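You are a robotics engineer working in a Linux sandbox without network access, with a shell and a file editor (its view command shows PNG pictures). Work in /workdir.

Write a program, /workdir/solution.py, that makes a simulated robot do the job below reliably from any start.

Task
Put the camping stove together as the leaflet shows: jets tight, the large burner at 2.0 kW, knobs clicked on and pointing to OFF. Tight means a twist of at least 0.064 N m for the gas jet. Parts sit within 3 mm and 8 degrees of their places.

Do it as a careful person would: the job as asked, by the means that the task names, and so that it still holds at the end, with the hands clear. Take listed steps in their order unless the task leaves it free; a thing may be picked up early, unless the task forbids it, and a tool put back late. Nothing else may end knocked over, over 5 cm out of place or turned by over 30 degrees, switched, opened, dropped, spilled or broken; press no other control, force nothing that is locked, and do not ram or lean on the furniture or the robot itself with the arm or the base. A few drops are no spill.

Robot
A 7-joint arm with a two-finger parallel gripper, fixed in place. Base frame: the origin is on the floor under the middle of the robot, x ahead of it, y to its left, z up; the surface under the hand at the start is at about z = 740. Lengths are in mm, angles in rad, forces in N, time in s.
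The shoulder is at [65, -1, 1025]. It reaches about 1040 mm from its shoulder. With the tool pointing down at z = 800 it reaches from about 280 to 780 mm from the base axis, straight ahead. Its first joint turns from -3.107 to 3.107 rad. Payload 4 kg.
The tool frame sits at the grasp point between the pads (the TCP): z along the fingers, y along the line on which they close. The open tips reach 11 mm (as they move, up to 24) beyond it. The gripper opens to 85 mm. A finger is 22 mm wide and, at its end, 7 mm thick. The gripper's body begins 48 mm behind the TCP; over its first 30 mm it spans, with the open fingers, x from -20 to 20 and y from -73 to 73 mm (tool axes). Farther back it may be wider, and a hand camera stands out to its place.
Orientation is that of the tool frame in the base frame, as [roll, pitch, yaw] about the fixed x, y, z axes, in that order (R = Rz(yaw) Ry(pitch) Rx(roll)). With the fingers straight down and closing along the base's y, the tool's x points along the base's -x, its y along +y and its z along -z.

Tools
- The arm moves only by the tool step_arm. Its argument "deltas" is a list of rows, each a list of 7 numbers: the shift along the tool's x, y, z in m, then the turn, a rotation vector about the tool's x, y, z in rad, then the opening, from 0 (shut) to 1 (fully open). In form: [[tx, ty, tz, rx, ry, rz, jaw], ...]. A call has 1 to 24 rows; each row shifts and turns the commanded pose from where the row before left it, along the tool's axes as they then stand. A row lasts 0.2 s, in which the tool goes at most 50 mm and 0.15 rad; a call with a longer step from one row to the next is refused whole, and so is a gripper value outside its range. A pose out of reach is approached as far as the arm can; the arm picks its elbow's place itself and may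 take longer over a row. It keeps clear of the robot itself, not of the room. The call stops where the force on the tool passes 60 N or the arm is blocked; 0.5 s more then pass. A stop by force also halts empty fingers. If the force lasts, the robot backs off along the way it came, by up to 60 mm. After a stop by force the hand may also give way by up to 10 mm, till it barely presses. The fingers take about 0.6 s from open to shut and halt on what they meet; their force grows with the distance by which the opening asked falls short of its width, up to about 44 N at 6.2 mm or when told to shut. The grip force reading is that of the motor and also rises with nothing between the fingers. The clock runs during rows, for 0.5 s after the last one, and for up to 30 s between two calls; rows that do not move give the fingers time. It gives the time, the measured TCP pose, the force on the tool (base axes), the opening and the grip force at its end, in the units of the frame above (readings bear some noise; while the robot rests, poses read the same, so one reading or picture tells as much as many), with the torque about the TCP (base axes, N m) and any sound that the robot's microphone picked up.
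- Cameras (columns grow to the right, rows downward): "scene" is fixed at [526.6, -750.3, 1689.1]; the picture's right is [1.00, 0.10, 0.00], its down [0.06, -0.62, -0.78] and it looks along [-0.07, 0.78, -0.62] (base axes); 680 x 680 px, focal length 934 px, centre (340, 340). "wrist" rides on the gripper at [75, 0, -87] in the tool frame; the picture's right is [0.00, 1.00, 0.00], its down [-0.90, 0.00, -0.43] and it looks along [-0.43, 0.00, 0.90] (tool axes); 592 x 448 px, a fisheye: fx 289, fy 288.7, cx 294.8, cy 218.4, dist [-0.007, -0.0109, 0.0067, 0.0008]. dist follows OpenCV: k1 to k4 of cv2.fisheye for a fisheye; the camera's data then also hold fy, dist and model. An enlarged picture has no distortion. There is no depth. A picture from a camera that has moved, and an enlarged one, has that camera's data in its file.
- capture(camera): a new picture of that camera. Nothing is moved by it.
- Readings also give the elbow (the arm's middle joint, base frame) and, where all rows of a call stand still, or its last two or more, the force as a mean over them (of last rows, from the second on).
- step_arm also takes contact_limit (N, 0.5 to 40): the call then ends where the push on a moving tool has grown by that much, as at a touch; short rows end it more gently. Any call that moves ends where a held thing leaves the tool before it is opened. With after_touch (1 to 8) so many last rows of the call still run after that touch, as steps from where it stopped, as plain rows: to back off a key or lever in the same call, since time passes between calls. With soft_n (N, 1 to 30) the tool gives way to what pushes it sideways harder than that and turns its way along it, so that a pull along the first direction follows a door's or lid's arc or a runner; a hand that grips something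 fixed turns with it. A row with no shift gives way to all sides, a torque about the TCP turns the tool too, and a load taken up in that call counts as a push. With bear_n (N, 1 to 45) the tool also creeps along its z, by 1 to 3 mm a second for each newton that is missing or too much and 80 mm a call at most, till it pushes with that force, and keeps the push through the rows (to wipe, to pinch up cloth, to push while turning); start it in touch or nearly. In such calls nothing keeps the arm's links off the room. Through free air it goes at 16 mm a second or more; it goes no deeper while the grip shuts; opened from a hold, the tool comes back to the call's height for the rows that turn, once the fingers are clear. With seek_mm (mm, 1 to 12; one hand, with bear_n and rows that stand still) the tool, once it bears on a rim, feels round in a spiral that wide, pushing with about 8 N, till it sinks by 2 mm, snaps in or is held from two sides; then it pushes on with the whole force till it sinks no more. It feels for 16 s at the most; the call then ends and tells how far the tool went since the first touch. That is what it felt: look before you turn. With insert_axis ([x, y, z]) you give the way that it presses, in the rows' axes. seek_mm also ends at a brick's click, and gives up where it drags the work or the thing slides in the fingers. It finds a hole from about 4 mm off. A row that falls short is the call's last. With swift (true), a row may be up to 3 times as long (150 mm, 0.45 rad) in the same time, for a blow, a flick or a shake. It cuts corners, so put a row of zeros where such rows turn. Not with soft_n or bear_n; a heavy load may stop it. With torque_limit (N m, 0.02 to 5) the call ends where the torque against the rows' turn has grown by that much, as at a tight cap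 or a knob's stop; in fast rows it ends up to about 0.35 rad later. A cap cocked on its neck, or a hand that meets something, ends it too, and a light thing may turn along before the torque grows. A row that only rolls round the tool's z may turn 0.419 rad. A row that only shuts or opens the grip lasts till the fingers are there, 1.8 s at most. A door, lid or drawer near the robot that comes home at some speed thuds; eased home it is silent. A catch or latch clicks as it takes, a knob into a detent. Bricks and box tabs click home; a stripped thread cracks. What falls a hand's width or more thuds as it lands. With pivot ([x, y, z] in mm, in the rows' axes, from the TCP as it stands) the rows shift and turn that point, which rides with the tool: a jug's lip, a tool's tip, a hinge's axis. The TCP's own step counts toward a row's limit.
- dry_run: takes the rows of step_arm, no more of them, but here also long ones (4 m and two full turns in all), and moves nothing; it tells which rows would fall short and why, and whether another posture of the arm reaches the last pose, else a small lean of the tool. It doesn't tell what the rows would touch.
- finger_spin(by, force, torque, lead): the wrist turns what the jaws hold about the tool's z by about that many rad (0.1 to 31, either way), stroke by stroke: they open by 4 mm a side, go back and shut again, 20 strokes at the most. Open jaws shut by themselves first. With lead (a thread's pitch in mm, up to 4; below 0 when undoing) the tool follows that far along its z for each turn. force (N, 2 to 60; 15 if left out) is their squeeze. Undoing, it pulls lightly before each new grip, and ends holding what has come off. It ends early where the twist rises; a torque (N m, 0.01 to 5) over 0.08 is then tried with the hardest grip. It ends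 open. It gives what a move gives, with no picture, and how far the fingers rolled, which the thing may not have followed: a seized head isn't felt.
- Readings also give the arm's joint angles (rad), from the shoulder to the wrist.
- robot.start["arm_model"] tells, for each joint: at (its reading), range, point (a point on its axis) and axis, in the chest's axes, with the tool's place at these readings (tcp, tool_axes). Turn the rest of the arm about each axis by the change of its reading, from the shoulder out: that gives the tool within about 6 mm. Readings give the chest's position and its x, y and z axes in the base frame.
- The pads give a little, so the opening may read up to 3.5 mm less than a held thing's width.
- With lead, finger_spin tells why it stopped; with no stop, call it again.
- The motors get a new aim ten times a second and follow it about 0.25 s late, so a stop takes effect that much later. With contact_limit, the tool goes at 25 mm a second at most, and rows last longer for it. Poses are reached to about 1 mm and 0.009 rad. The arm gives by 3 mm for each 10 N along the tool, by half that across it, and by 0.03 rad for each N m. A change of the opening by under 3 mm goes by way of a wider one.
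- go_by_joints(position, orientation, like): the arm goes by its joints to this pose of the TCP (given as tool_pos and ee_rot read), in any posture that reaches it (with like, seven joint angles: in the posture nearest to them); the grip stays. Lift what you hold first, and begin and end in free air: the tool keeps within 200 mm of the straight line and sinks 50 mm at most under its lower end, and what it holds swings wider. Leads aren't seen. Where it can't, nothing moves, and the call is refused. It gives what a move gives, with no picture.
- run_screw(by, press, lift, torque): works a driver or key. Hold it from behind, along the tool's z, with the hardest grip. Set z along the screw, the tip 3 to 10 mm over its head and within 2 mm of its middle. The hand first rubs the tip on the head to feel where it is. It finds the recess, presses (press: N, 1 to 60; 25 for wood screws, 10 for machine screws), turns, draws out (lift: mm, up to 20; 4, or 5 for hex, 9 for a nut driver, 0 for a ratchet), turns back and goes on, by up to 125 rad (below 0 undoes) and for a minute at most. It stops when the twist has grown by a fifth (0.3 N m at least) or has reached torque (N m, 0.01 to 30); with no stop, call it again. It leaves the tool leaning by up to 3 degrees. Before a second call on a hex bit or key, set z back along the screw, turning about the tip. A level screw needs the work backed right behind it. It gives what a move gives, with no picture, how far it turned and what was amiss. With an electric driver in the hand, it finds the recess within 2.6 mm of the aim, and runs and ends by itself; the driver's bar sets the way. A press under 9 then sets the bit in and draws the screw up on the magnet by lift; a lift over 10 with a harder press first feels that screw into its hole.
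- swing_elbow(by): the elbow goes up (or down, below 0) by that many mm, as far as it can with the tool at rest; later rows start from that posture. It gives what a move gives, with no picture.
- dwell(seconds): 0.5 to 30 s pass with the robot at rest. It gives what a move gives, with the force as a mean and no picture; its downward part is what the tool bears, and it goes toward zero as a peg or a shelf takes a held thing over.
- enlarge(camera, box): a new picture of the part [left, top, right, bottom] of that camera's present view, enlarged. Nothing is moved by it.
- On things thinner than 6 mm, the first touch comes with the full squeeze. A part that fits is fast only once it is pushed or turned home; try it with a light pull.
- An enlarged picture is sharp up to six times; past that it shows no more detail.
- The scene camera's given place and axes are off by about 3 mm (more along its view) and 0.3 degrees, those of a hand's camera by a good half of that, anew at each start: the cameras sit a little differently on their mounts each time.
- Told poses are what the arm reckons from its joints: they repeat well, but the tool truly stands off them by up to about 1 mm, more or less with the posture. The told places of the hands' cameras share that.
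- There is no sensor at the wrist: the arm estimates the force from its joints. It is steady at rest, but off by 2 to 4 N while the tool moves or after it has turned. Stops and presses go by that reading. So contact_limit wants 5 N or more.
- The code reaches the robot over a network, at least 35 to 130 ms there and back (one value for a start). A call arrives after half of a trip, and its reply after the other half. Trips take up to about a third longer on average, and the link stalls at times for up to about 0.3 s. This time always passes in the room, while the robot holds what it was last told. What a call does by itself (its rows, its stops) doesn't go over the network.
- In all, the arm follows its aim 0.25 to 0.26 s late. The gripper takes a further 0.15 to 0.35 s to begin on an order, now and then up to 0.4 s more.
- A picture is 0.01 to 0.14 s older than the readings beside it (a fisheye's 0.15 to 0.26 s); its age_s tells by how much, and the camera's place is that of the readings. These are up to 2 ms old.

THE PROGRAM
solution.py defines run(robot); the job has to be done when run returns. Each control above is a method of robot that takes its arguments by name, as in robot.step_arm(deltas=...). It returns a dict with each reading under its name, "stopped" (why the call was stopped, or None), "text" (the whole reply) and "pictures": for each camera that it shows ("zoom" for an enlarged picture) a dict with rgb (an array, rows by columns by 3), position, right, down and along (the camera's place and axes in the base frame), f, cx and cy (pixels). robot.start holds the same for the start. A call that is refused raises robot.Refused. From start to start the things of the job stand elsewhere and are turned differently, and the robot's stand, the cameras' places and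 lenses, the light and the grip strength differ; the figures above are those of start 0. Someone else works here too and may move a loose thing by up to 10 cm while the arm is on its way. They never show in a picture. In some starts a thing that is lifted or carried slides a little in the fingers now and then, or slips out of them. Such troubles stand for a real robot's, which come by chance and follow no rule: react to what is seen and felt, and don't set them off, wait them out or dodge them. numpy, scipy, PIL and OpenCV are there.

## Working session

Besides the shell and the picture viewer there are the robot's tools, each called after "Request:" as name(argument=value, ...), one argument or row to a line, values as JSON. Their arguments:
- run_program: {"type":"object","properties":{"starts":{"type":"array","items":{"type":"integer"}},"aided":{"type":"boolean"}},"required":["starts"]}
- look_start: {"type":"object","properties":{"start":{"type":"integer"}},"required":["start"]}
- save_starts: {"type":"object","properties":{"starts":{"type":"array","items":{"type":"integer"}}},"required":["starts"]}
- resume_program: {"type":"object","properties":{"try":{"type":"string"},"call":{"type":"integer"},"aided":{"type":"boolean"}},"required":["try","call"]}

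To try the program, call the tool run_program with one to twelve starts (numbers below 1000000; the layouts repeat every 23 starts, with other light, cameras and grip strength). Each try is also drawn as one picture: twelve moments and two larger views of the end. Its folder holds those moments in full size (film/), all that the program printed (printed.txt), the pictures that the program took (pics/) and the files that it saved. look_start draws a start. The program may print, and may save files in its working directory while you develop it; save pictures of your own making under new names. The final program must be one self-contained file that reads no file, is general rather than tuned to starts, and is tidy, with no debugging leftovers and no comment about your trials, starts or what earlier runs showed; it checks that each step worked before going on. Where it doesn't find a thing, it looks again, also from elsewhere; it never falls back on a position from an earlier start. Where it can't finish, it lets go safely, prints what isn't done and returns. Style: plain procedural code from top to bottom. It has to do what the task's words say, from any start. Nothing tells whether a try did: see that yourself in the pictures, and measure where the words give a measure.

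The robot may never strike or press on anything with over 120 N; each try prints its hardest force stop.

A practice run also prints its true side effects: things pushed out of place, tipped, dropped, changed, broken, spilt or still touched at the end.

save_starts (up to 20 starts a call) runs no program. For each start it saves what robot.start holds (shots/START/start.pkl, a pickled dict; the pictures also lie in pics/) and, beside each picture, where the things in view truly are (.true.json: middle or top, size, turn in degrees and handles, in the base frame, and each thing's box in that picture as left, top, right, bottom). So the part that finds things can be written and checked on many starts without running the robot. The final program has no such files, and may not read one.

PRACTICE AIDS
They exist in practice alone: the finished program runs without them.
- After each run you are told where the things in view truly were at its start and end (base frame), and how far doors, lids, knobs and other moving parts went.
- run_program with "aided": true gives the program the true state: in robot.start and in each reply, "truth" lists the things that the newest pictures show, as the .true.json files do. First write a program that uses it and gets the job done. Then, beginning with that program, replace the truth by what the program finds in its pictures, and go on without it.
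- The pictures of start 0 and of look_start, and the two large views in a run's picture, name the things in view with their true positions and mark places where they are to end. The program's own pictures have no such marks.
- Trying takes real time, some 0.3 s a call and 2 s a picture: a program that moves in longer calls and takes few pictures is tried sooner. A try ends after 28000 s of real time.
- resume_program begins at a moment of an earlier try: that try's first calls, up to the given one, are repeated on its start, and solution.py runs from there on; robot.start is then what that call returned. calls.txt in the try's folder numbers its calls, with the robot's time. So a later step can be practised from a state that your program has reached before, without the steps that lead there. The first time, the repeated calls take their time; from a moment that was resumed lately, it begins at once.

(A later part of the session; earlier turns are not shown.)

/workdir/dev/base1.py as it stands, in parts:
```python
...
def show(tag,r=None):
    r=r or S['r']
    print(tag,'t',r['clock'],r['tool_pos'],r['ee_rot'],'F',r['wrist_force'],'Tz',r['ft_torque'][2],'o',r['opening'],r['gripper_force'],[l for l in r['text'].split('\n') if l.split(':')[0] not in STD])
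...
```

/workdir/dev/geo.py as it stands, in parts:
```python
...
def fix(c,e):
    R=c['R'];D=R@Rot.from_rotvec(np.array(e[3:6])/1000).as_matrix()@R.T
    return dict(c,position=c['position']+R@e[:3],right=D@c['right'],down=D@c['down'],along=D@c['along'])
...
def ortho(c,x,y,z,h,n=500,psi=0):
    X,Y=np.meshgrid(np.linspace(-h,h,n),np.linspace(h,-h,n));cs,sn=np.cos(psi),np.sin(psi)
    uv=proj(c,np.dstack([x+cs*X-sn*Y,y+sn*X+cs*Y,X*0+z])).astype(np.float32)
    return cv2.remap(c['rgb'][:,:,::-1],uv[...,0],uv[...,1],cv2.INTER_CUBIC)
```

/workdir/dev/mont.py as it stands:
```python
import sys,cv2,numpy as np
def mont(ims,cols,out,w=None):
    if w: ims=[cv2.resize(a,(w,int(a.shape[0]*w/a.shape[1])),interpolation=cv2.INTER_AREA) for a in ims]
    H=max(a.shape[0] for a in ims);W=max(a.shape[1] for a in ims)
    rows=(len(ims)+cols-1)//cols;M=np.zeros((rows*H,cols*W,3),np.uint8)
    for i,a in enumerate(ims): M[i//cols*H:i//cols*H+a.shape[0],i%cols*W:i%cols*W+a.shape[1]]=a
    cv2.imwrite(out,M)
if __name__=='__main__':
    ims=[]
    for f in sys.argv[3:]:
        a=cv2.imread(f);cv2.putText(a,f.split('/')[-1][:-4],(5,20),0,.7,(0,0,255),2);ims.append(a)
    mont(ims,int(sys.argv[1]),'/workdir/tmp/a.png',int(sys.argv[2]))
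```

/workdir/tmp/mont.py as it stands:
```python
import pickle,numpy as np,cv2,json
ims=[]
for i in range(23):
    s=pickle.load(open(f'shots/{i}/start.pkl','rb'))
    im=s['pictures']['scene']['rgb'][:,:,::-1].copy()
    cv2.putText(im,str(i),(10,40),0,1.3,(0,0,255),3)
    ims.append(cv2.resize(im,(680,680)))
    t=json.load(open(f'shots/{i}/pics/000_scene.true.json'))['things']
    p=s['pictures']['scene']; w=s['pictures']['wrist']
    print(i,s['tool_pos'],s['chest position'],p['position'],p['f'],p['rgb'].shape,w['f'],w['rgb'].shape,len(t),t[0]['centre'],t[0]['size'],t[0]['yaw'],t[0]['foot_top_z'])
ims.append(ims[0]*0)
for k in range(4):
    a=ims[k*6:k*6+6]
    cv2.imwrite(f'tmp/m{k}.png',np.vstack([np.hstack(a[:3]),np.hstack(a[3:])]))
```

```bash
cd /workdir; d=$(ls -d runs/* | tail -1); sed 's/  */ /g; s/the force on the tool changed.*got//' $d/printed.txt; python3 dev/mont.py 6 330 $(ls $d/pics/*zoom.png)
```

```text
spin t 144.1 [338.4, 522.4, 828.4] [-3.142, 0.0, 0.757] F [-0.9, -0.2, 0.4] Tz -0.01 o 21.6 0.0 ['mean force: [-0.9, -0.28, 0.66]', 'fingers rolled: 0.035', 'strokes: 2', 'stopped: the twist at the wrist rose to the torque asked for']
 truth [([336.0, 521.0, 807.0], 105.0, 0), ([310.0, 227.0, 747.0], -103.0, 0)]
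spin t 155.9 [338.6, 522.3, 828.2] [-3.141, 0.002, 0.591] F [-0.2, -0.8, 0.2] Tz 0.01 o 21.6 0.1 ['mean force: [-0.2, -0.87, 0.34]', 'fingers rolled: 0.035', 'strokes: 2', 'stopped: the twist at the wrist rose to the torque asked for']
 truth [([336.0, 521.0, 807.0], 102.0, 0), ([310.0, 227.0, 747.0], -103.0, 0)]
tray at t 162.0 [75.2, 556.7, 769.5] [3.14, 0.0, 1.36] F [0.8, -1.2, 1.1] Tz 0.12 o 50.8 0.0 []
grip t 163.8 [75.4, 556.3, 770.3] [3.14, 0.0, 1.36] F [0.7, 0.2, 1.5] Tz 0.04 o 32.8 43.6 ['mean force: [0.68, -0.07, 1.33]']
 truth [([75.0, 555.0, 749.0], -12.0, 0), ([468.0, 161.0, 749.0], -137.0, 0)]
hover t 171.6 [338.4, 522.6, 868.1] [-3.141, 0.005, 0.794] F [-0.7, -1.2, 0.5] Tz 0.04 o 32.8 44.0 ['mean force: [-0.85, -1.13, 0.53]']
 truth [([337.0, 521.0, 847.0], -45.0, 0), ([468.0, 161.0, 749.0], -137.0, 0)]
expect [338.1 522.5 823.6]
STOP stopped in row 24: 
touch t 178.5 [338.6, 522.8, 824.4] [-3.141, 0.003, 0.794] F [0.6, 0.7, -1.0] Tz 0.14 o 32.8 43.2 ['mean force: [0.63, 0.68, -0.94]']
 truth [([337.0, 522.0, 803.0], -45.0, 0), ([468.0, 161.0, 749.0], -137.0, 0)]
open t 179.7 [338.6, 522.8, 824.4] [-3.141, 0.003, 0.794] F [0.6, 1.2, -1.1] Tz 0.09 o 43.2 0.1 ['mean force: [0.62, 0.94, -0.98]']
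 truth [([337.0, 522.0, 803.0], -45.0, 0), ([468.0, 161.0, 749.0], -137.0, 0)]
tube at t 187.3 [173.3, 444.6, 779.8] [3.142, 0.005, 0.794] F [1.1, 0.0, -1.1] Tz -0.01 o 43.2 0.2 []
grip t 189.1 [173.3, 444.5, 780.1] [3.142, 0.005, 0.794] F [1.0, 0.1, -0.7] Tz -0.02 o 23.7 43.9 ['mean force: [1.04, -0.01, -0.84]']
 truth [([-86.0, 620.0, 753.0], -157.0, 0), ([172.0, 443.0, 753.0], -9.0, 1)]
hover t 195.5 [338.1, 523.0, 861.5] [-3.14, 0.0, 0.803] F [0.8, 1.9, -0.7] Tz -0.04 o 23.7 43.6 ['mean force: [0.73, 1.85, -0.72]']
 truth [([-86.0, 620.0, 753.0], -157.0, 0), ([337.0, 522.0, 834.0], -9.0, 1)]
expect [338.1 522.5 839.2]
STOP stopped in row 14: 
touch t 200.1 [338.0, 522.8, 840.2] [-3.14, 0.0, 0.803] F [-0.5, -1.0, 0.9] Tz 0.1 o 23.7 43.6 ['mean force: [-0.51, -0.94, 1.06]']
 truth [([-86.0, 620.0, 753.0], -157.0, 0), ([336.0, 522.0, 813.0], -9.0, 1)]
open t 201.7 [338.0, 522.9, 840.3] [-3.14, 0.0, 0.803] F [-0.5, -0.8, 1.1] Tz 0.09 o 35.2 0.0 ['mean force: [-0.47, -0.87, 1.05]']
 truth [([-86.0, 620.0, 753.0], -157.0, 0), ([336.0, 522.0, 813.0], -9.0, 0)]
large burner crown at t 211.3 [544.4, 13.2, 763.6] [-3.14, 0.002, 0.002] F [-0.8, -1.1, -0.9] Tz 0.11 o 72.4 0.0 []
grip t 213.0 [544.2, 13.4, 763.6] [-3.138, 0.002, 0.0] F [-1.5, 0.1, -0.6] Tz 0.12 o 53.6 43.7 ['mean force: [-1.29, -0.49, -0.58]']
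 truth [([543.0, 14.0, 748.0], 48.0, 0)]
hover t 220.5 [338.5, 523.3, 863.0] [-3.14, 0.0, 0.794] F [-0.4, -0.3, -1.4] Tz 0.09 o 53.6 43.9 ['mean force: [-0.56, -0.17, -1.45]']
 truth [([337.0, 522.0, 847.0], 94.0, 0)]
expect [338.1 522.5 843.6]
STOP stopped in row 14: 
touch t 225.0 [338.1, 522.4, 844.1] [-3.14, 0.002, 0.794] F [-0.5, -0.2, -0.5] Tz 0.03 o 53.6 43.5 ['mean force: [-0.49, -0.33, -0.67]']
 truth [([337.0, 522.0, 828.0], 94.0, 0)]
open t 226.2 [338.0, 522.4, 844.1] [-3.14, 0.002, 0.803] F [-0.3, 0.6, -1.0] Tz -0.01 o 64.0 0.1 ['mean force: [-0.31, 0.41, -0.86]']
 truth [([337.0, 522.0, 828.0], 94.0, 0)]
large burner cap at t 234.9 [-42.8, 753.6, 762.5] [3.142, -0.251, 1.709] F [1.1, 0.1, 2.5] Tz 0.01 o 76.0 0.0 []
grip t 236.7 [-43.2, 753.2, 763.2] [3.142, -0.25, 1.709] F [1.2, -0.2, 2.4] Tz -0.01 o 55.2 43.2 ['mean force: [1.06, -0.44, 2.4]']
 truth [([-45.0, 757.0, 748.0], -75.0, 1)]
hover t 244.0 [334.4, 519.1, 870.9] [-3.14, -0.253, 0.801] F [0.7, -0.3, -1.3] Tz -0.05 o 55.2 43.1 ['mean force: [0.77, -0.18, -1.29]']
 truth [([337.0, 522.0, 855.0], -124.0, 2)]
expect [334.7 519. 851.1]
STOP stopped in row 12: 
touch t 248.1 [334.3, 519.2, 853.7] [-3.14, -0.251, 0.801] F [0.7, 0.8, 1.5] Tz 0.02 o 55.2 43.0 ['mean force: [0.7, 0.86, 1.47]']
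 truth [([337.0, 522.0, 838.0], -124.0, 2)]
open t 249.3 [334.3, 519.2, 853.6] [-3.14, -0.251, 0.801] F [1.0, 0.6, 1.0] Tz 0.04 o 68.4 0.1 ['mean force: [0.87, 0.73, 1.06]']
 truth [([337.0, 522.0, 838.0], -124.0, 0)]
support at t 256.9 [211.2, 681.9, 820.8] [3.14, -0.002, 1.136] F [-0.3, 0.8, 1.1] Tz -0.05 o 50.4 0.1 []
grip t 258.1 [211.0, 682.2, 820.2] [3.137, -0.002, 1.138] F [-0.5, 0.8, 0.5] Tz 0.02 o 30.0 43.2 ['mean force: [-0.47, 0.77, 0.63]']
 truth [([210.0, 682.0, 775.0], -25.0, 0), ([690.0, 292.0, 775.0], -118.0, 0)]
hover t 264.3 [338.0, 522.5, 904.3] [-3.136, 0.002, 0.798] F [-1.2, 0.1, -2.5] Tz -0.07 o 30.0 44.3 ['mean force: [-1.34, 0.06, -2.48]']
 truth [([337.0, 523.0, 859.0], -44.0, 1), ([690.0, 292.0, 775.0], -118.0, 0)]
expect [338.1 522.5 874.7]
STOP stopped in row 16: 
touch t 269.1 [337.8, 522.5, 879.4] [3.138, 0.0, 0.794] F [0.6, 0.4, -2.6] Tz -0.01 o 30.0 44.3 ['mean force: [0.57, 0.14, -2.56]']
 truth [([337.0, 522.0, 834.0], -44.0, 0), ([690.0, 292.0, 775.0], -118.0, 0)]
open t 270.2 [337.9, 522.7, 879.6] [3.14, -0.002, 0.803] F [1.1, 0.1, 0.3] Tz 0.1 o 42.4 0.0 ['mean force: [0.81, 0.17, -0.71]']
 truth [([336.0, 521.0, 829.0], -44.0, 0), ([690.0, 292.0, 775.0], -118.0, 0)]
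knob at t 280.9 [197.9, 370.3, 767.7] [3.14, 0.0, -2.691] F [3.9, -1.6, 4.4] Tz 0.26 o 54.3 0.1 []
grip t 282.6 [198.4, 370.2, 767.9] [3.14, 0.0, -2.693] F [3.7, -1.6, 4.3] Tz 0.24 o 33.5 43.4 ['mean force: [3.81, -1.66, 4.24]']
 truth [([197.0, 369.0, 750.0], 116.0, 0), ([350.0, 262.0, 750.0], -118.0, 0)]
hover t 292.1 [269.2, 452.1, 844.6] [-3.14, 0.002, 0.801] F [1.6, 0.9, 0.1] Tz 0.1 o 33.5 43.7 ['mean force: [1.58, 0.91, 0.21]']
 truth [([269.0, 453.0, 826.0], -44.0, 0), ([350.0, 262.0, 750.0], -118.0, 0)]
expect [269. 451.6 825.3]
STOP stopped in row 8: 
touch t 295.3 [269.1, 452.1, 835.9] [-3.14, 0.003, 0.801] F [-1.4, -1.5, -0.2] Tz -0.06 o 33.5 43.2 ['mean force: [-1.19, -1.36, -0.07]']
 truth [([269.0, 452.0, 818.0], -44.0, 0), ([350.0, 262.0, 750.0], -118.0, 0)]
press t 297.9 [270.1, 453.3, 831.3] [-3.14, -0.002, 0.801] F [-2.7, -7.5, 22.9] Tz 0.12 o 33.5 43.9 ['mean force: [-3.11, -6.86, 20.27]']
 truth [([270.0, 453.0, 815.0], -44.0, 17), ([350.0, 262.0, 750.0], -118.0, 0)]
open t 299.9 [270.5, 453.4, 832.0] [-3.14, -0.002, 0.801] F [-0.5, -0.6, -0.7] Tz 0.05 o 46.4 0.1 ['mean force: [-0.55, -0.87, -0.72]']
 truth [([270.0, 454.0, 812.0], -43.0, 34), ([350.0, 262.0, 750.0], -118.0, 0)]
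 
```

View /workdir/tmp/a.png

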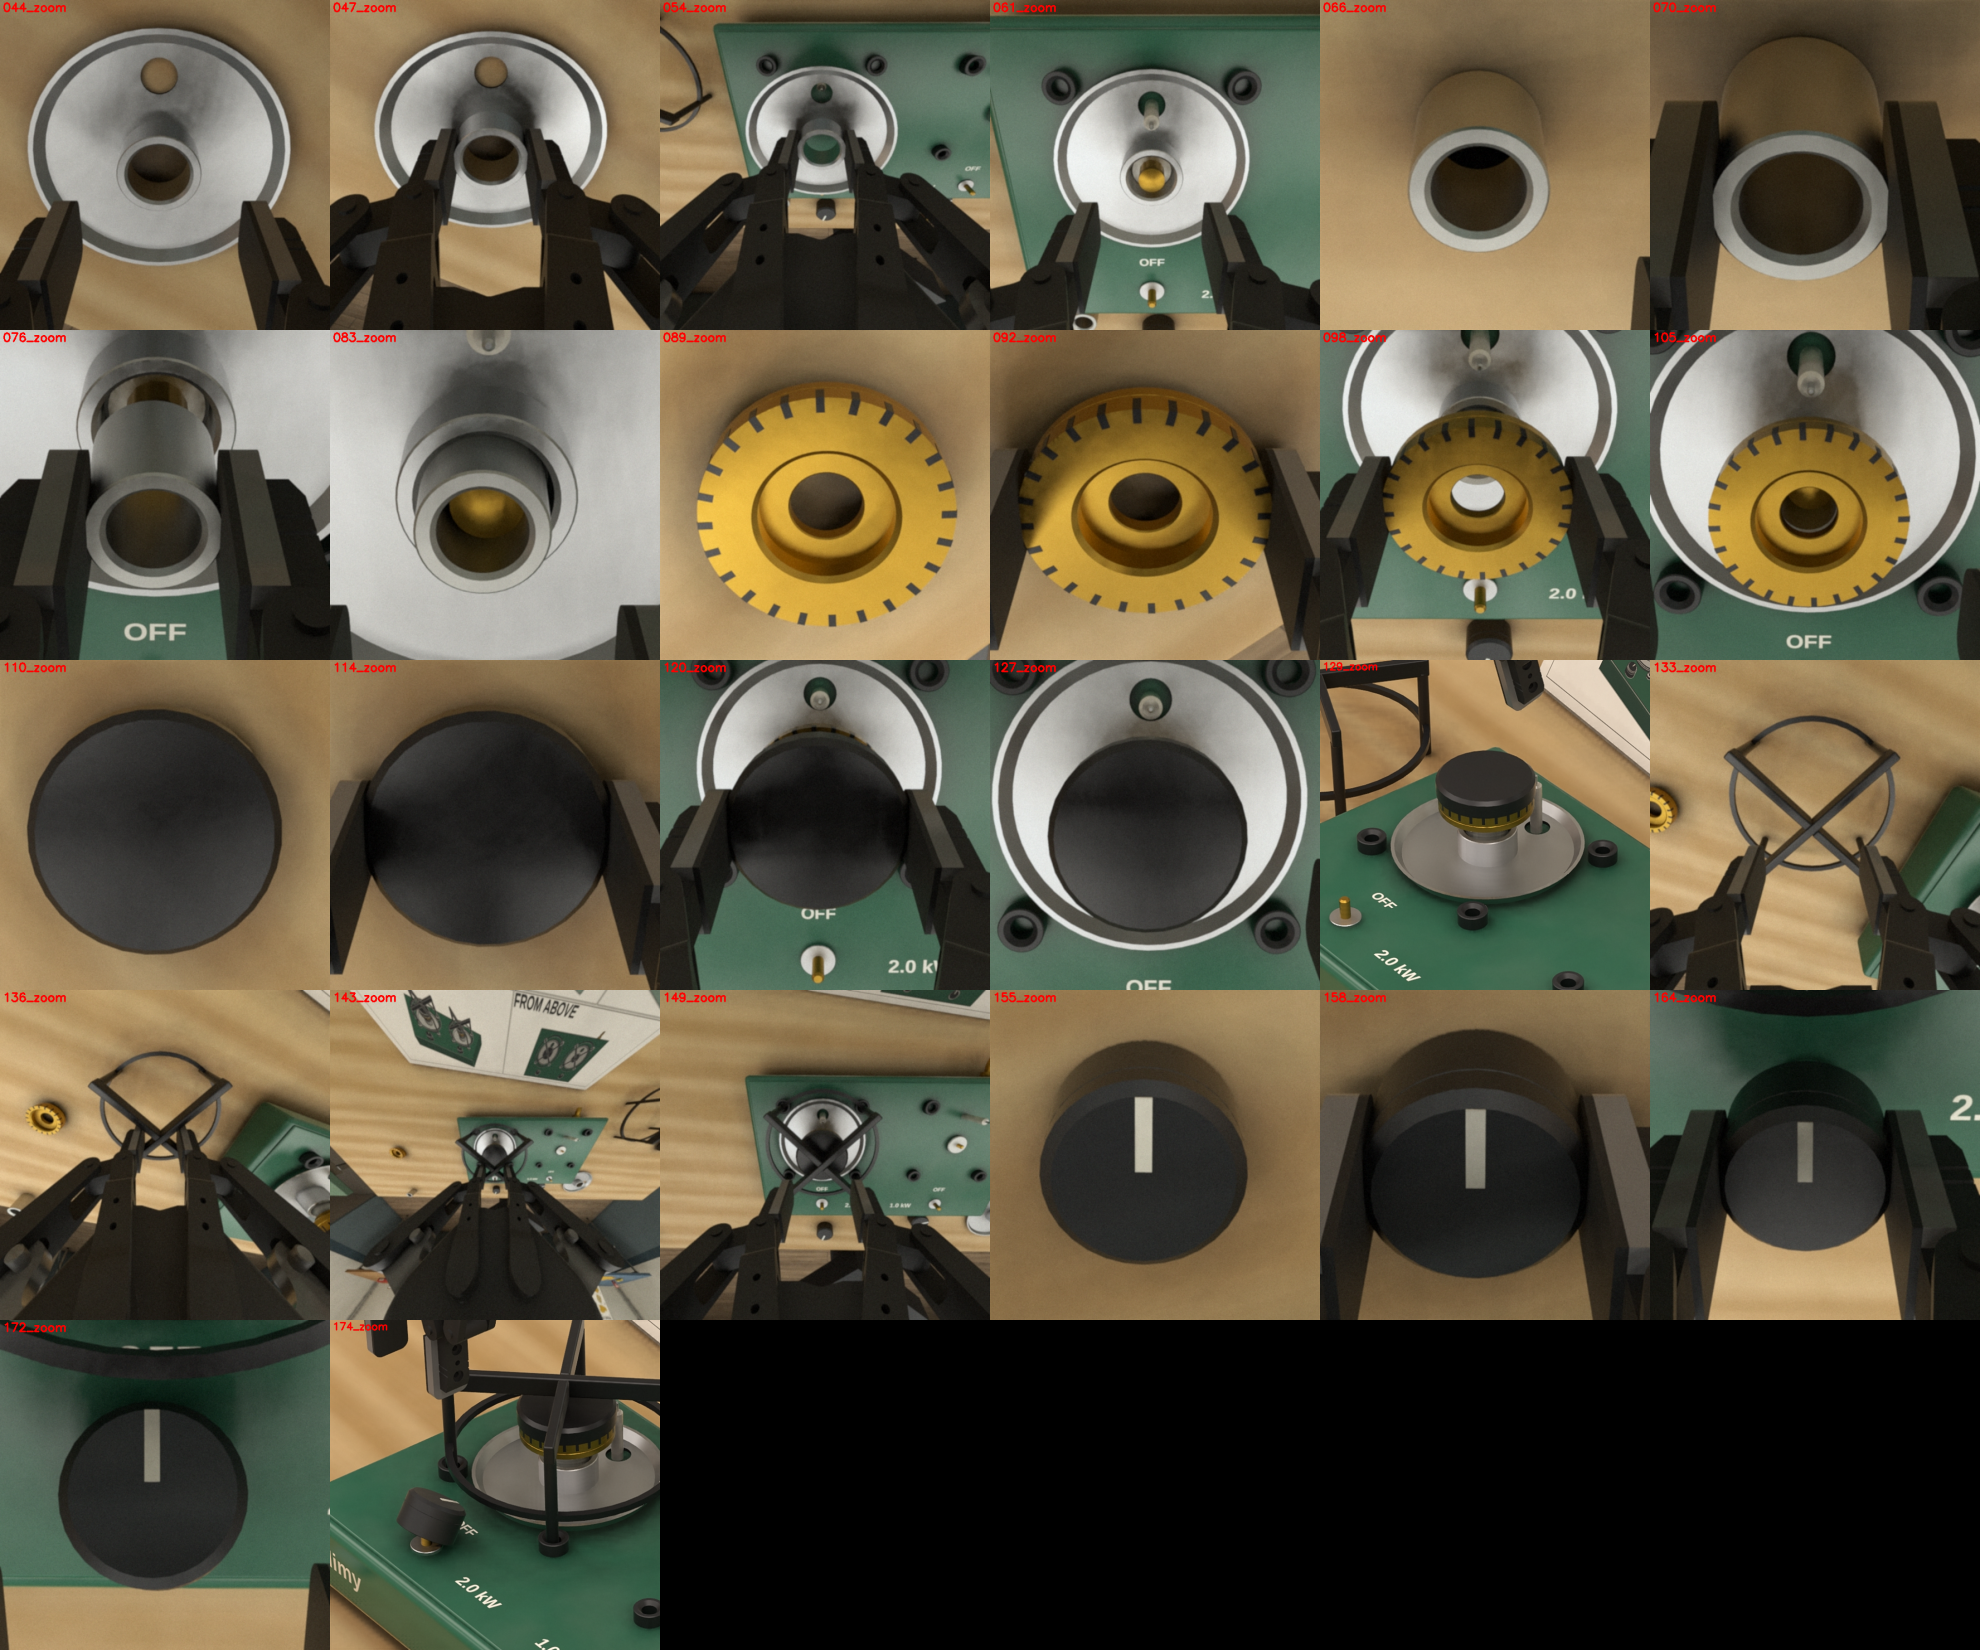

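```bash
cd /workdir
cat > tmp/g3.py <<'E'
import sys;sys.path.insert(0,'dev')
from geo import *
from mont import mont
A=pickle.load(open('runs/005_start0/log.pkl','rb'));B=pickle.load(open('runs/008_start0/log.pkl','rb'))
D={c['tag']:c for c in A+B}
e=[.5,.89,.34,4.6,2.7,-3]
ims=[]
def add(tag,x,y,z,h,step):
    c=fix(D[tag],e);psi=np.arctan2(c['R'][1,0],c['R'][0,0])-np.pi/2
    im=ortho(c,x,y,z,h,601,psi)
    for k in np.arange(-(h//step)*step,h,step):
        u=int(round(300+k*300/h));L=8 if k==0 else 3
        cv2.line(im,(u,300-L),(u,300+L),(0,0,255),1);cv2.line(im,(300-L,u),(300+L,u),(0,0,255),1)
    ims.append(im)
add('tray table',75.3,556,747,60,10)
add('support table',211.3,682,810,75,10)
add('support table',211.3,682,754,75,10)
add('tube table',173.3,444,766,15,5)
add('knob table',198.3,370,760,30,5)
add('gas jet',282.3,286,754,15,5)
mont(ims,3,'tmp/a.png')
E
python3 tmp/g3.py
```

```text
(no output)
```

View /workdir/tmp/a.png

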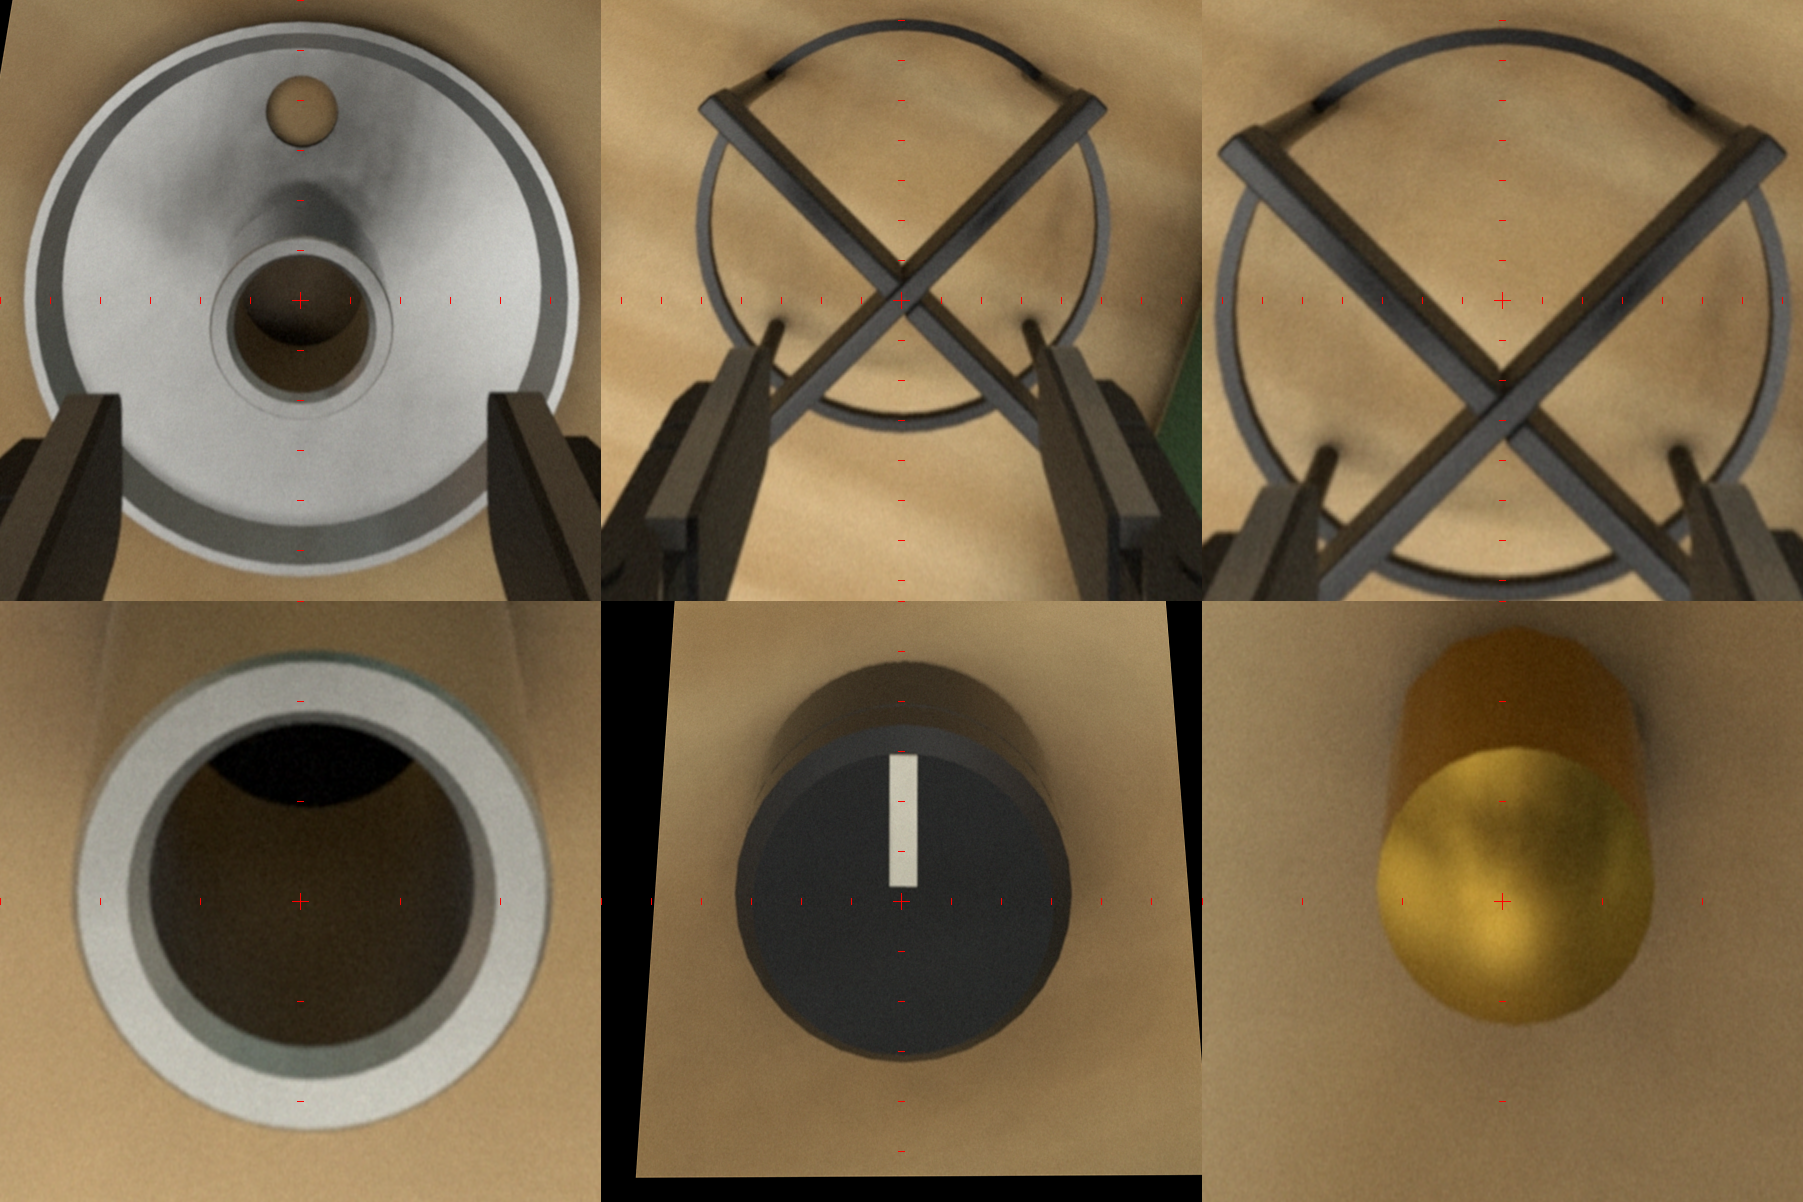

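View /workdir/runs/008_start0/pics/174_zoom.png

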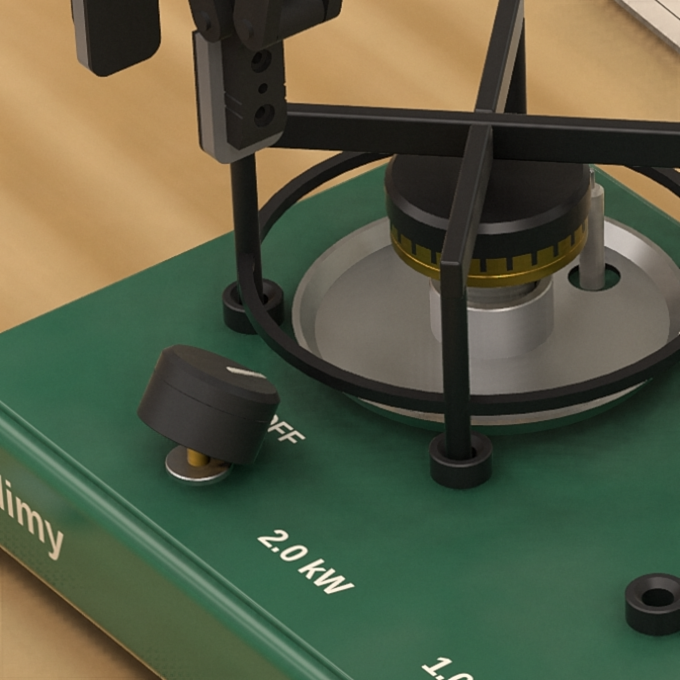

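```bash
cd /workdir; cat > dev/p1_model.py <<'E'
"""Assemble the camping stove in the leaflet's order.

Every part is measured by fitting its edges to pictures of the hand camera: on the
table, in the fingers and on the stove. Lengths are in mm, angles in rad. A pose is a
4 x 4 matrix. A part's frame lies in the middle of its underside, with x toward the
tray's hole, the knob's mark or a bar of the pan support. The stove's frame lies on
its deck between the burners, with x to the right and y to the back.
"""
import cv2
import numpy as np
from scipy.optimize import least_squares
from scipy.spatial import cKDTree
from scipy.spatial.transform import Rotation

# ------------------------------------------------------------------ the things

TABLE = 740.0
DECK = 54.0  # height of the stove's deck over the table
BODY = (-180.0, -131.0, 180.0, 81.0)  # outline of the stove
BURNER_X = 88.0
SPINDLE_Y = -99.0
IGNITER_Y = 35.7
FOOT = 46.67  # the grommets stand this far from a burner, in x and in y
PITCH = 0.8  # of a jet's thread

# An edge shows all round, only on the side toward the camera, or only away from it.
ALL, NEAR, FAR = 0, 1, -1

# width: where it is gripped. hold: height of the finger tips on it. seat: height of
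# its underside over the deck. entry: how far it slides on. rims: (radius, z, side).
PARTS = {
    'jet': dict(radius=7, height=14, width=13.8, hold=3.5, seat=6, entry=9,
                rims=[(7.0, 14, ALL), (6.85, 0, NEAR)]),
    'tray': dict(radius=55, height=18, width=33, hold=5, seat=0, entry=38,
                 rims=[(55, 8, ALL), (52.6, 8, ALL), (49, 2, ALL), (17, 18, ALL), (13.8, 18, ALL), (12.7, 17, ALL)]),
    'tube': dict(radius=12, height=26, width=23.7, hold=14.5, seat=6, entry=14,
                 rims=[(11.7, 26, ALL), (9.2, 26, ALL), (8.2, 25, ALL), (11.8, 0, NEAR)]),
    'large crown': dict(radius=27, height=16, width=53.6, hold=3, seat=26, entry=12,
                        rims=[(27, 16, FAR), (15.5, 16, ALL), (14.5, 15, ALL), (8, 10, ALL), (27, 0, NEAR)]),
    'small crown': dict(radius=20, height=16, width=39.7, hold=3, seat=26, entry=12,
                        rims=[(20, 16, FAR), (15.5, 16, ALL), (14.5, 15, ALL), (8, 10, ALL), (20, 0, NEAR)]),
    'large cap': dict(radius=28, height=16, width=55.4, hold=3, seat=36, entry=6,
                      rims=[(26.5, 16, ALL), (28, 14, FAR), (28, 6, NEAR)]),
    'small cap': dict(radius=21, height=16, width=41.5, hold=3, seat=36, entry=6,
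                      rims=[(19.3, 16, ALL), (21, 14, FAR), (21, 6, NEAR)]),
    'support': dict(radius=69, height=70, width=5, hold=56, seat=0, entry=8,
                    rims=[(68, 20, FAR), (68, 16, NEAR), (64, 20, NEAR), (64, 16, FAR)]),
    'knob': dict(radius=17, height=20, width=33.5, hold=3.5, seat=2, entry=13,
                 rims=[(15, 20, ALL), (17, 18, ALL), (17, 0, NEAR)]),
}
BAR = (68.5, 2.5, 58.0)  # a support's bar: half length, half width, height of its underside
HOLE = (36.5, 7.5, 2.0)  # the tray's hole for the igniter: x, radius, height
MARK = (1.5, 14.0, 1.4)  # the knob's mark: from x, to x, half width

state = {}


class Trouble(Exception):
    """A step did not work."""


# ------------------------------------------------------------------ geometry

def wrap(angle):
    return (angle + np.pi) % (2 * np.pi) - np.pi


def turned(rotvec):
    return Rotation.from_rotvec(rotvec).as_matrix()


def rotvec_of(rotation):
    return Rotation.from_matrix(rotation).as_rotvec()


def pose_of(position, rotation=np.eye(3)):
    pose = np.eye(4)
    pose[:3, :3], pose[:3, 3] = rotation, position
    return pose


def upright(x, y, z, yaw=0.0):
    c, s = np.cos(yaw), np.sin(yaw)
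    return np.array([[c, -s, 0, x], [s, c, 0, y], [0, 0, 1, z], [0, 0, 0, 1.0]])


def raised(pose, height):
    return upright(0, 0, height) @ pose


def apply(pose, points):
    return np.asarray(points, float) @ pose[:3, :3].T + pose[:3, 3]


def between(frame, pose):
    """The pose as seen from the frame."""
    return np.linalg.solve(frame, pose)


def yaw_of(pose):
    """Heading of the x axis, whatever the lean about y."""
    y = pose[:3, 1] * np.sign(pose[2, 2])
    return np.arctan2(-y[0], y[1])


def tilt_of(pose):
    return np.arccos(np.clip(pose[2, 2], -1, 1))


def grid(*axes):
    return np.stack(np.meshgrid(*axes, indexing='ij'), -1).reshape(-1, len(axes)).astype(float)


# ------------------------------------------------------------------ edge models
# One row for each sample of an edge: point, tangent, outward direction, side.

def ring(radius, z, side=ALL, x=0.0, y=0.0):
    angle = np.linspace(0, 2 * np.pi, int(np.clip(5 * radius, 24, 80)), endpoint=False)
    c, s, o = np.cos(angle), np.sin(angle), 0 * angle
    return np.stack([x + radius * c, y + radius * s, z + o, -s, c, o, c, s, o, side + o], 1)


def strip(start, end, half_width, z, side, count):
    """The two long edges of a strip along x."""
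    return np.array([[x, sign * half_width, z, 1, 0, 0, 0, sign, 0, side]
                     for sign in (-1, 1) for x in np.linspace(start, end, count)])


def placed_edges(edges, pose):
    turn = pose[:3, :3].T
    return np.hstack([apply(pose, edges[:, :3]), edges[:, 3:6] @ turn, edges[:, 6:9] @ turn, edges[:, 9:]])


def round_edges(kind):
    return np.vstack([ring(*rim) for rim in PARTS[kind]['rims']])


def key_edges(kind):
    """The edges that tell how a part is turned; None for a plain round part."""
    if kind == 'tray':
        return ring(HOLE[1], HOLE[2], x=HOLE[0])
    if kind == 'knob':
        return strip(*MARK, PARTS[kind]['height'], ALL, 14)
    if kind == 'support':
        arm = np.vstack([strip(10, BAR[0] - 6, BAR[1], z, side, 14)
                         for z, side in ((PARTS[kind]['height'], FAR), (BAR[2], NEAR))])
        return np.vstack([placed_edges(arm, upright(0, 0, 0, k * np.pi / 2)) for k in range(4)])
    return None


def part_edges(kind):
    keys = key_edges(kind)
    return round_edges(kind) if keys is None else np.vstack([round_edges(kind), keys])


def grommets():
    return [(side * BURNER_X + x, y) for side in (-1, 1) for x in (-FOOT, FOOT) for y in (-FOOT, FOOT)]


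def stove_edges():
    """The stove's grommets, and those bosses and spindles that are still bare."""
    covered = {(kind, side) for kind, side, _ in state['fitted']}
    edges = [ring(radius, z, side, x, y) for x, y in grommets() for radius, z, side in GROMMET]
    for side in (-1, 1):
        if ('tray', side) not in covered:
            edges += [ring(*rim, x=side * BURNER_X) for rim in BOSS]
        if ('knob', side) not in covered:
            edges += [ring(*rim, x=side * BURNER_X, y=SPINDLE_Y) for rim in SPINDLE]
    return np.vstack(edges)


E
python3 - <<'E'
s=open('/workdir/dev/p1_model.py').read()
s=s.replace("\nstate = {}\n","""GROMMET = [(8.4, 8.0, FAR), (6.2, 8.0, ALL), (8.5, 0.0, NEAR)]
BOSS = [(11.1, 6.0, ALL), (12.0, 5.0, ALL)]
SPINDLE = [(9.0, 1.5, NEAR), (2.0, 14.5, ALL)]

state = {}
""")
open('/workdir/dev/p1_model.py','w').write(s)
E
cat > dev/p2_vision.py <<'E'
# ------------------------------------------------------------------ the hand's shape

def tip_reach(opening):
    """How far the finger tips stand beyond the TCP; they swing on 57 mm links."""
    return np.sqrt(57.15 ** 2 - (opening / 2 - 5.2) ** 2) - 32.65


def finger_sections(opening):
    """Cross sections of a finger from its tip back: half width, inner y, outer y, z."""
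    y, z = opening / 2, tip_reach(opening)
    return np.array([(11, y, y + 8, z), (11, y, y + 14, z - 8), (12, y, y + 17, z - 36),
                     (17, y - 2, min(y + 42, 73), z - 52), (20, 0, 73, -50)])


def hand_hulls(opening):
    """Convex pieces, in the tool frame, that cover the gripper."""
    sections = finger_sections(opening)
    hulls = [grid((-22, 22), (-73, 73), (-70, -45))]
    for sign in (-1, 1):
        corners = [grid((-x, x), (sign * inner, sign * outer), [z]) for x, inner, outer, z in sections]
        hulls += [np.vstack(pair) for pair in zip(corners, corners[1:])]
    return hulls


# ------------------------------------------------------------------ pictures

def project(picture, points):
    """Pixel coordinates of points of the base frame."""
    camera = picture['camera']
    x, y, z = np.moveaxis((points - camera[:3, 3]) @ camera[:3, :3], -1, 0)
    if picture.get('model') == 'fisheye':
        off_axis = np.hypot(x, y) + 1e-9
        angle = np.arctan2(off_axis, z)
        scale = angle * np.polyval([*picture['dist'][::-1], 1], angle ** 2) / off_axis
    else:
        scale = 1 / np.maximum(z, 1.0)
    return np.stack([picture['cx'] - 0.5 + picture['f'] * x * scale,
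                     picture['cy'] - 0.5 + picture.get('fy', picture['f']) * y * scale], -1)


def sample(image, pixels):
    """The image's values at these pixels, zero outside it."""
    height, width = image.shape[:2]
    u, v = np.moveaxis(np.rint(pixels).astype(int), -1, 0)
    values = image[np.clip(v, 0, height - 1), np.clip(u, 0, width - 1)]
    values[(u < 0) | (v < 0) | (u >= width) | (v >= height)] = 0
    return values


def with_camera(picture):
    axes = np.stack([picture['right'], picture['down'], picture['along']], 1)
    return dict(picture, camera=pose_of(picture['position'], axes), free=np.ones(picture['rgb'].shape[:2], np.uint8))


def remount(picture, mount):
    """Correct a hand picture for the way in which the camera sits on its mount."""
    picture['camera'] = picture['tool'] @ mount @ picture['told']


def blank_out(picture, points):
    """Leave out of use whatever lies behind the convex body with these corners."""
    hull = cv2.convexHull(np.clip(project(picture, points), -2e4, 2e4).astype(np.int32))
    cv2.fillConvexPoly(picture['free'], hull, 0)
    cv2.polylines(picture['free'], [hull], True, 0, max(3, int(picture['f'] / 100)))


def hand_picture(raw, tool, opening):
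    picture = with_camera(raw)
    picture.update(tool=tool, told=between(tool, picture['camera']))
    remount(picture, state['mount'])
    for hull in hand_hulls(opening):
        blank_out(picture, apply(tool, hull))
    return picture


def find_edges(picture):
    """Add the picture's edges to it: as a field of directions and as sub-pixel points."""
    if 'field' in picture:
        return
    soft = cv2.GaussianBlur(np.sqrt(picture['rgb'].astype(np.float32) + 10), (0, 0), 1.4)
    gy, gx = np.gradient(soft, axis=(0, 1))
    c, s = (gx * gx - gy * gy).sum(2), 2 * (gx * gy).sum(2)
    strength, angle = np.sqrt(np.hypot(c, s)), np.arctan2(s, c) / 2
    normal = np.dstack([np.cos(angle), np.sin(angle)])
    pixels = np.dstack(np.indices(angle.shape, np.float32)[::-1])
    ahead, behind = (cv2.remap(strength, pixels + k * normal, None, cv2.INTER_LINEAR) for k in (1, -1))
    free = picture['free'] > 0
    grain = max(np.percentile(strength, 35), 0.008)
    weight = free * (strength >= ahead) * (strength > behind) * np.clip(strength / grain / 3 - 0.8, 0, 1)
    direction = np.dstack([np.cos(2 * angle), np.sin(2 * angle)])
    on = weight > 0.15
    shift = 0.5 * (behind - ahead)[on] / (behind + ahead - 2 * strength)[on]
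    picture['field'] = (direction * weight[..., None]).astype(np.float32)
    picture['points'] = pixels[on] + shift[:, None] * normal[on]
    picture['directions'] = direction[on]


def visible_edges(picture, edges, pose):
    """Which samples of the model show, with their pixels, normals and doubled directions."""
    world = placed_edges(edges, pose)
    pixels = project(picture, world[:, :3])
    facing = ((picture['camera'][:3, 3] - world[:, :3]) * world[:, 6:9]).sum(1)
    shown = np.flatnonzero((facing * world[:, 9] >= 0) & (sample(picture['free'], pixels) > 0))
    along = project(picture, world[shown, :3] + 0.1 * world[shown, 3:6]) - pixels[shown]
    angle = np.arctan2(along[:, 0], -along[:, 1])
    normals, directions = (np.stack([np.cos(k * angle), np.sin(k * angle)], 1) for k in (1, 2))
    return shown, pixels[shown], normals, directions


def pixels_per_mm(picture, pose):
    return picture['f'] / np.linalg.norm(pose[:3, 3] - picture['camera'][:3, 3])


def match_edges(picture, edges, pose, within):
    """Pair model samples with picture edges up to `within` mm off. Also tells how many show."""
    shown, pixels, normals, directions = visible_edges(picture, edges, pose)
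    limit = max(1.6, within * pixels_per_mm(picture, pose))
    tree = cKDTree(np.hstack([picture['points'], 1.2 * limit * picture['directions']]), balanced_tree=False)
    distance, nearest = tree.query(np.hstack([pixels, 1.2 * limit * directions]), distance_upper_bound=limit)
    hit = np.isfinite(distance)
    return (edges[shown[hit], :3], picture['points'][nearest[hit]], normals[hit]), len(shown)


def misfit(picture, pairs, pose):
    """Distances of paired edges, in units of their scatter."""
    points, found, normals = pairs
    scatter = np.hypot(0.6, 0.12 * pixels_per_mm(picture, pose))
    return ((project(picture, apply(pose, points)) - found) * normals).sum(1) / scatter


def varied(pose, frame, changes):
    """The pose after each of these shifts and turns, which are given in the frame."""
    moves = np.tile(np.eye(4), (len(changes), 1, 1))
    moves[:, :3, :3], moves[:, :3, 3] = turned(changes[:, 3:]), changes[:, :3]
    return frame @ moves @ between(frame, pose)


def search(pictures, edges, guess, frame, spread):
    """Coarse to fine random search for the change of pose that lays the model on edges."""
    random = np.random.default_rng(0)
    changes = random.normal(size=(1500, 6)) * spread
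    blur, best = max(0.3, 0.22 * max(spread[:3])), np.zeros(6)
    for level in range(7):
        poses = varied(guess, frame, changes)
        score = -0.004 * ((changes / np.maximum(spread, 1e-9)) ** 2).sum(1)
        for picture in pictures:
            shown, _, _, directions = visible_edges(picture, edges, varied(guess, frame, best[None])[0])
            sigma = max(1.2, blur * pixels_per_mm(picture, guess))
            field = cv2.GaussianBlur(picture['field'], (0, 0), sigma) * 2.5 * sigma
            points = edges[shown, :3] @ poses[:, :3, :3].transpose(0, 2, 1) + poses[:, None, :3, 3]
            agreement = (sample(field, project(picture, points)) * directions).sum(2)
            score += np.clip(agreement, -0.2, 1).sum(1) / max(len(shown), 30) / len(pictures)
        elite = changes[np.argsort(-score)[:30]]
        best, blur = elite[0], max(0.15, 0.62 * blur)
        jitter = random.normal(size=(600, 6)) * spread * 0.3 * 0.66 ** level
        changes = np.vstack([elite, np.repeat(elite, 20, 0) + jitter])
    return best


def fit(pictures, edges, guess, spread, frame=None):
    """Fit an edge model near a guess, which may be off by about `spread` (three shifts and
    three turns, in the frame). Gives the pose and the share of its edges that were found."""
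    frame = guess if frame is None else frame
    spread = np.array(spread, float)
    for picture in pictures:
        find_edges(picture)
    values = search(pictures, edges, guess, frame, spread) / np.maximum(spread, 1e-9)

    def pose_at(values):
        return varied(guess, frame, (values * spread)[None])[0]

    def residuals(values, pairs):
        pose = pose_at(values)
        return np.concatenate([misfit(*each, pose) for each in zip(pictures, pairs)] + [values / 2] * 16)

    for within in (0.6, 0.4, 0.3):
        pairs = [match_edges(picture, edges, pose_at(values), within)[0] for picture in pictures]
        values = least_squares(residuals, values, args=(pairs,), loss='soft_l1', max_nfev=15).x
    matches = [match_edges(picture, edges, pose_at(values), 0.3) for picture in pictures]
    return pose_at(values), sum(len(pairs[0]) for pairs, _ in matches) / max(30, sum(n for _, n in matches))


def best_yaw(picture, kind, pose):
    """Turn a part about its axis till its key edges lie on edges of the picture."""
    field = cv2.GaussianBlur(picture['field'], (0, 0), max(1.5, 0.5 * pixels_per_mm(picture, pose)))
    keys, poses = key_edges(kind), [pose @ upright(0, 0, 0, yaw) for yaw in np.radians(np.arange(0, 360, 1.5))]
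    scores = []
    for candidate in poses:
        _, pixels, _, directions = visible_edges(picture, keys, candidate)
        scores.append((sample(field, pixels) * directions).sum())
    return poses[int(np.argmax(scores))]


E
cat > dev/dbg.py <<'E'
import sys,pickle,time,glob,json,os
sys.path.insert(0,'/workdir/dev')
from mont import mont
for f in sorted(glob.glob('/workdir/dev/p[0-9]_*.py')): exec(compile(open(f).read(),f,'exec'))
np.set_printoptions(suppress=True,precision=2,linewidth=170)
state.update(fitted=[],mount=np.eye(4))
def draw(pic,edges,pose,label=''):
    im=pic['rgb'][:,:,::-1].copy();im=(255*(im/255)**.7).astype(np.uint8);im[pic['free']==0,0]=120
    sh,px,_,_=visible_edges(pic,edges,pose);find_edges(pic)
    (P,F,N),_=match_edges(pic,edges,pose,.3)
    for u,v in px: cv2.circle(im,(int(round(u)),int(round(v))),2,(0,0,255),-1)
    if len(P):
        for u,v in project(pic,apply(pose,P)): cv2.circle(im,(int(round(u)),int(round(v))),2,(0,255,0),-1)
    cv2.putText(im,label,(5,25),0,.9,(255,255,0),2)
    return im
def desc(T): return '%s yaw %.1f tilt %.1f'%(T[:3,3],np.degrees(yaw_of(T)),np.degrees(tilt_of(T)))
E
cat > tmp/t1.py <<'E'
exec(open('dev/dbg.py').read())
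A=pickle.load(open('runs/005_start0/log.pkl','rb'));B=pickle.load(open('runs/008_start0/log.pkl','rb'))
D={c['tag']:c for c in A+B}
state['mount']=pose_of([.5,.89,.34],turned(np.array([4.6,2.7,-3])/1000))
def pic(tag,o): c=D[tag];return hand_picture(c,pose_of(c['p'],c['R']),o)
J={'jet':[('gas jet',85,281,285)],'tray':[('drip tray',85,74,555),('tray table',51,74,555),('tray gripped',33,74,555)],
'tube':[('mixing tube',85,-86,620),('tube table',43,172,443),('tube gripped',23.7,172,443)],
'large crown':[('large burner crown',85,543,12),('large burner crown table',72,543,12),('large burner crown gripped',53.6,543,12)],
'small crown':[('small burner crown',85,76,731)],'small cap':[('small burner cap',85,735,132)],
'large cap':[('large burner cap',85,-45,757),('large burner cap table',76,-45,757),('large burner cap gripped',55,-45,757)],
'support':[('pan support',85,210,681),('support table',50,210,681)],'knob':[('control knob',85,197,369),('knob table',54,197,369),('knob gripped',33.5,197,369)]}
ims=[];out={}
for k,L in J.items():
    for n,(tag,o,x,y) in enumerate(L):
        p=pic(tag,o);t=time.time()
        T,q=fit([p],round_edges(k),upright(x+4,y-3,740),[4,4,.5,0,0,0])
        if key_edges(k) is not None: T,q=fit([p],part_edges(k),best_yaw(p,k,T),[1,1,.5,0,0,.03])
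        print(tag,desc(T),round(q,2),round(time.time()-t,1))
        out.setdefault(k,[]).append((p,T))
        if n==len(L)-1 or k in('support','tray','large cap') and n==0: ims.append(draw(p,part_edges(k),T,tag))
mont(ims,4,'tmp/a.png',450)
pickle.dump(out,open('tmp/views.pkl','wb'))
E
python3 tmp/t1.py
```

```text
gas jet [282.83 286.64 739.46] yaw -0.0 tilt 0.0 0.9 0.4
drip tray [ 75.79 558.41 742.69] yaw 77.0 tilt 0.0 0.84 0.9
tray table [ 75.88 556.58 741.34] yaw 78.8 tilt 0.0 0.79 0.9
tray gripped [ 76.45 556.01 741.04] yaw 78.7 tilt 0.0 0.77 0.7
mixing tube [-83.73 621.59 740.94] yaw -0.0 tilt 0.0 0.97 0.3
tube table [173.9  443.54 740.2 ] yaw -0.0 tilt 0.0 0.96 0.3
tube gripped [173.37 443.94 740.62] yaw -0.0 tilt 0.0 0.93 0.5
large burner crown [544.58  11.98 741.28] yaw -0.0 tilt 0.0 0.89 0.3
large burner crown table [545.22  11.95 741.65] yaw -0.0 tilt 0.0 0.93 0.3
large burner crown gripped [544.79  13.74 741.66] yaw -0.0 tilt 0.0 0.89 0.3
small burner crown [ 80.76 734.9  740.77] yaw -0.0 tilt 0.0 0.51 0.3
small burner cap [736.79 131.57 740.31] yaw -0.0 tilt 0.0 0.89 0.2
large burner cap [-43.31 758.33 740.4 ] yaw -0.0 tilt 0.0 0.49 0.2
large burner cap table [-42.95 757.07 739.43] yaw -0.0 tilt 0.0 0.64 0.3
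large burner cap gripped [-42.61 757.02 740.35] yaw -0.0 tilt 0.0 0.63 0.2
pan support [216.82 684.54 741.1 ] yaw 20.1 tilt 0.0 0.56 0.7
support table [211.79 681.91 741.26] yaw 110.2 tilt 0.0 0.54 0.5
control knob [198.87 370.44 741.29] yaw -153.4 tilt 0.0 0.91 0.5
knob table [198.36 370.44 740.69] yaw -154.2 tilt 0.0 0.98 0.5
knob gripped [198.21 370.78 741.03] yaw -154.2 tilt 0.0 0.96 0.5
```

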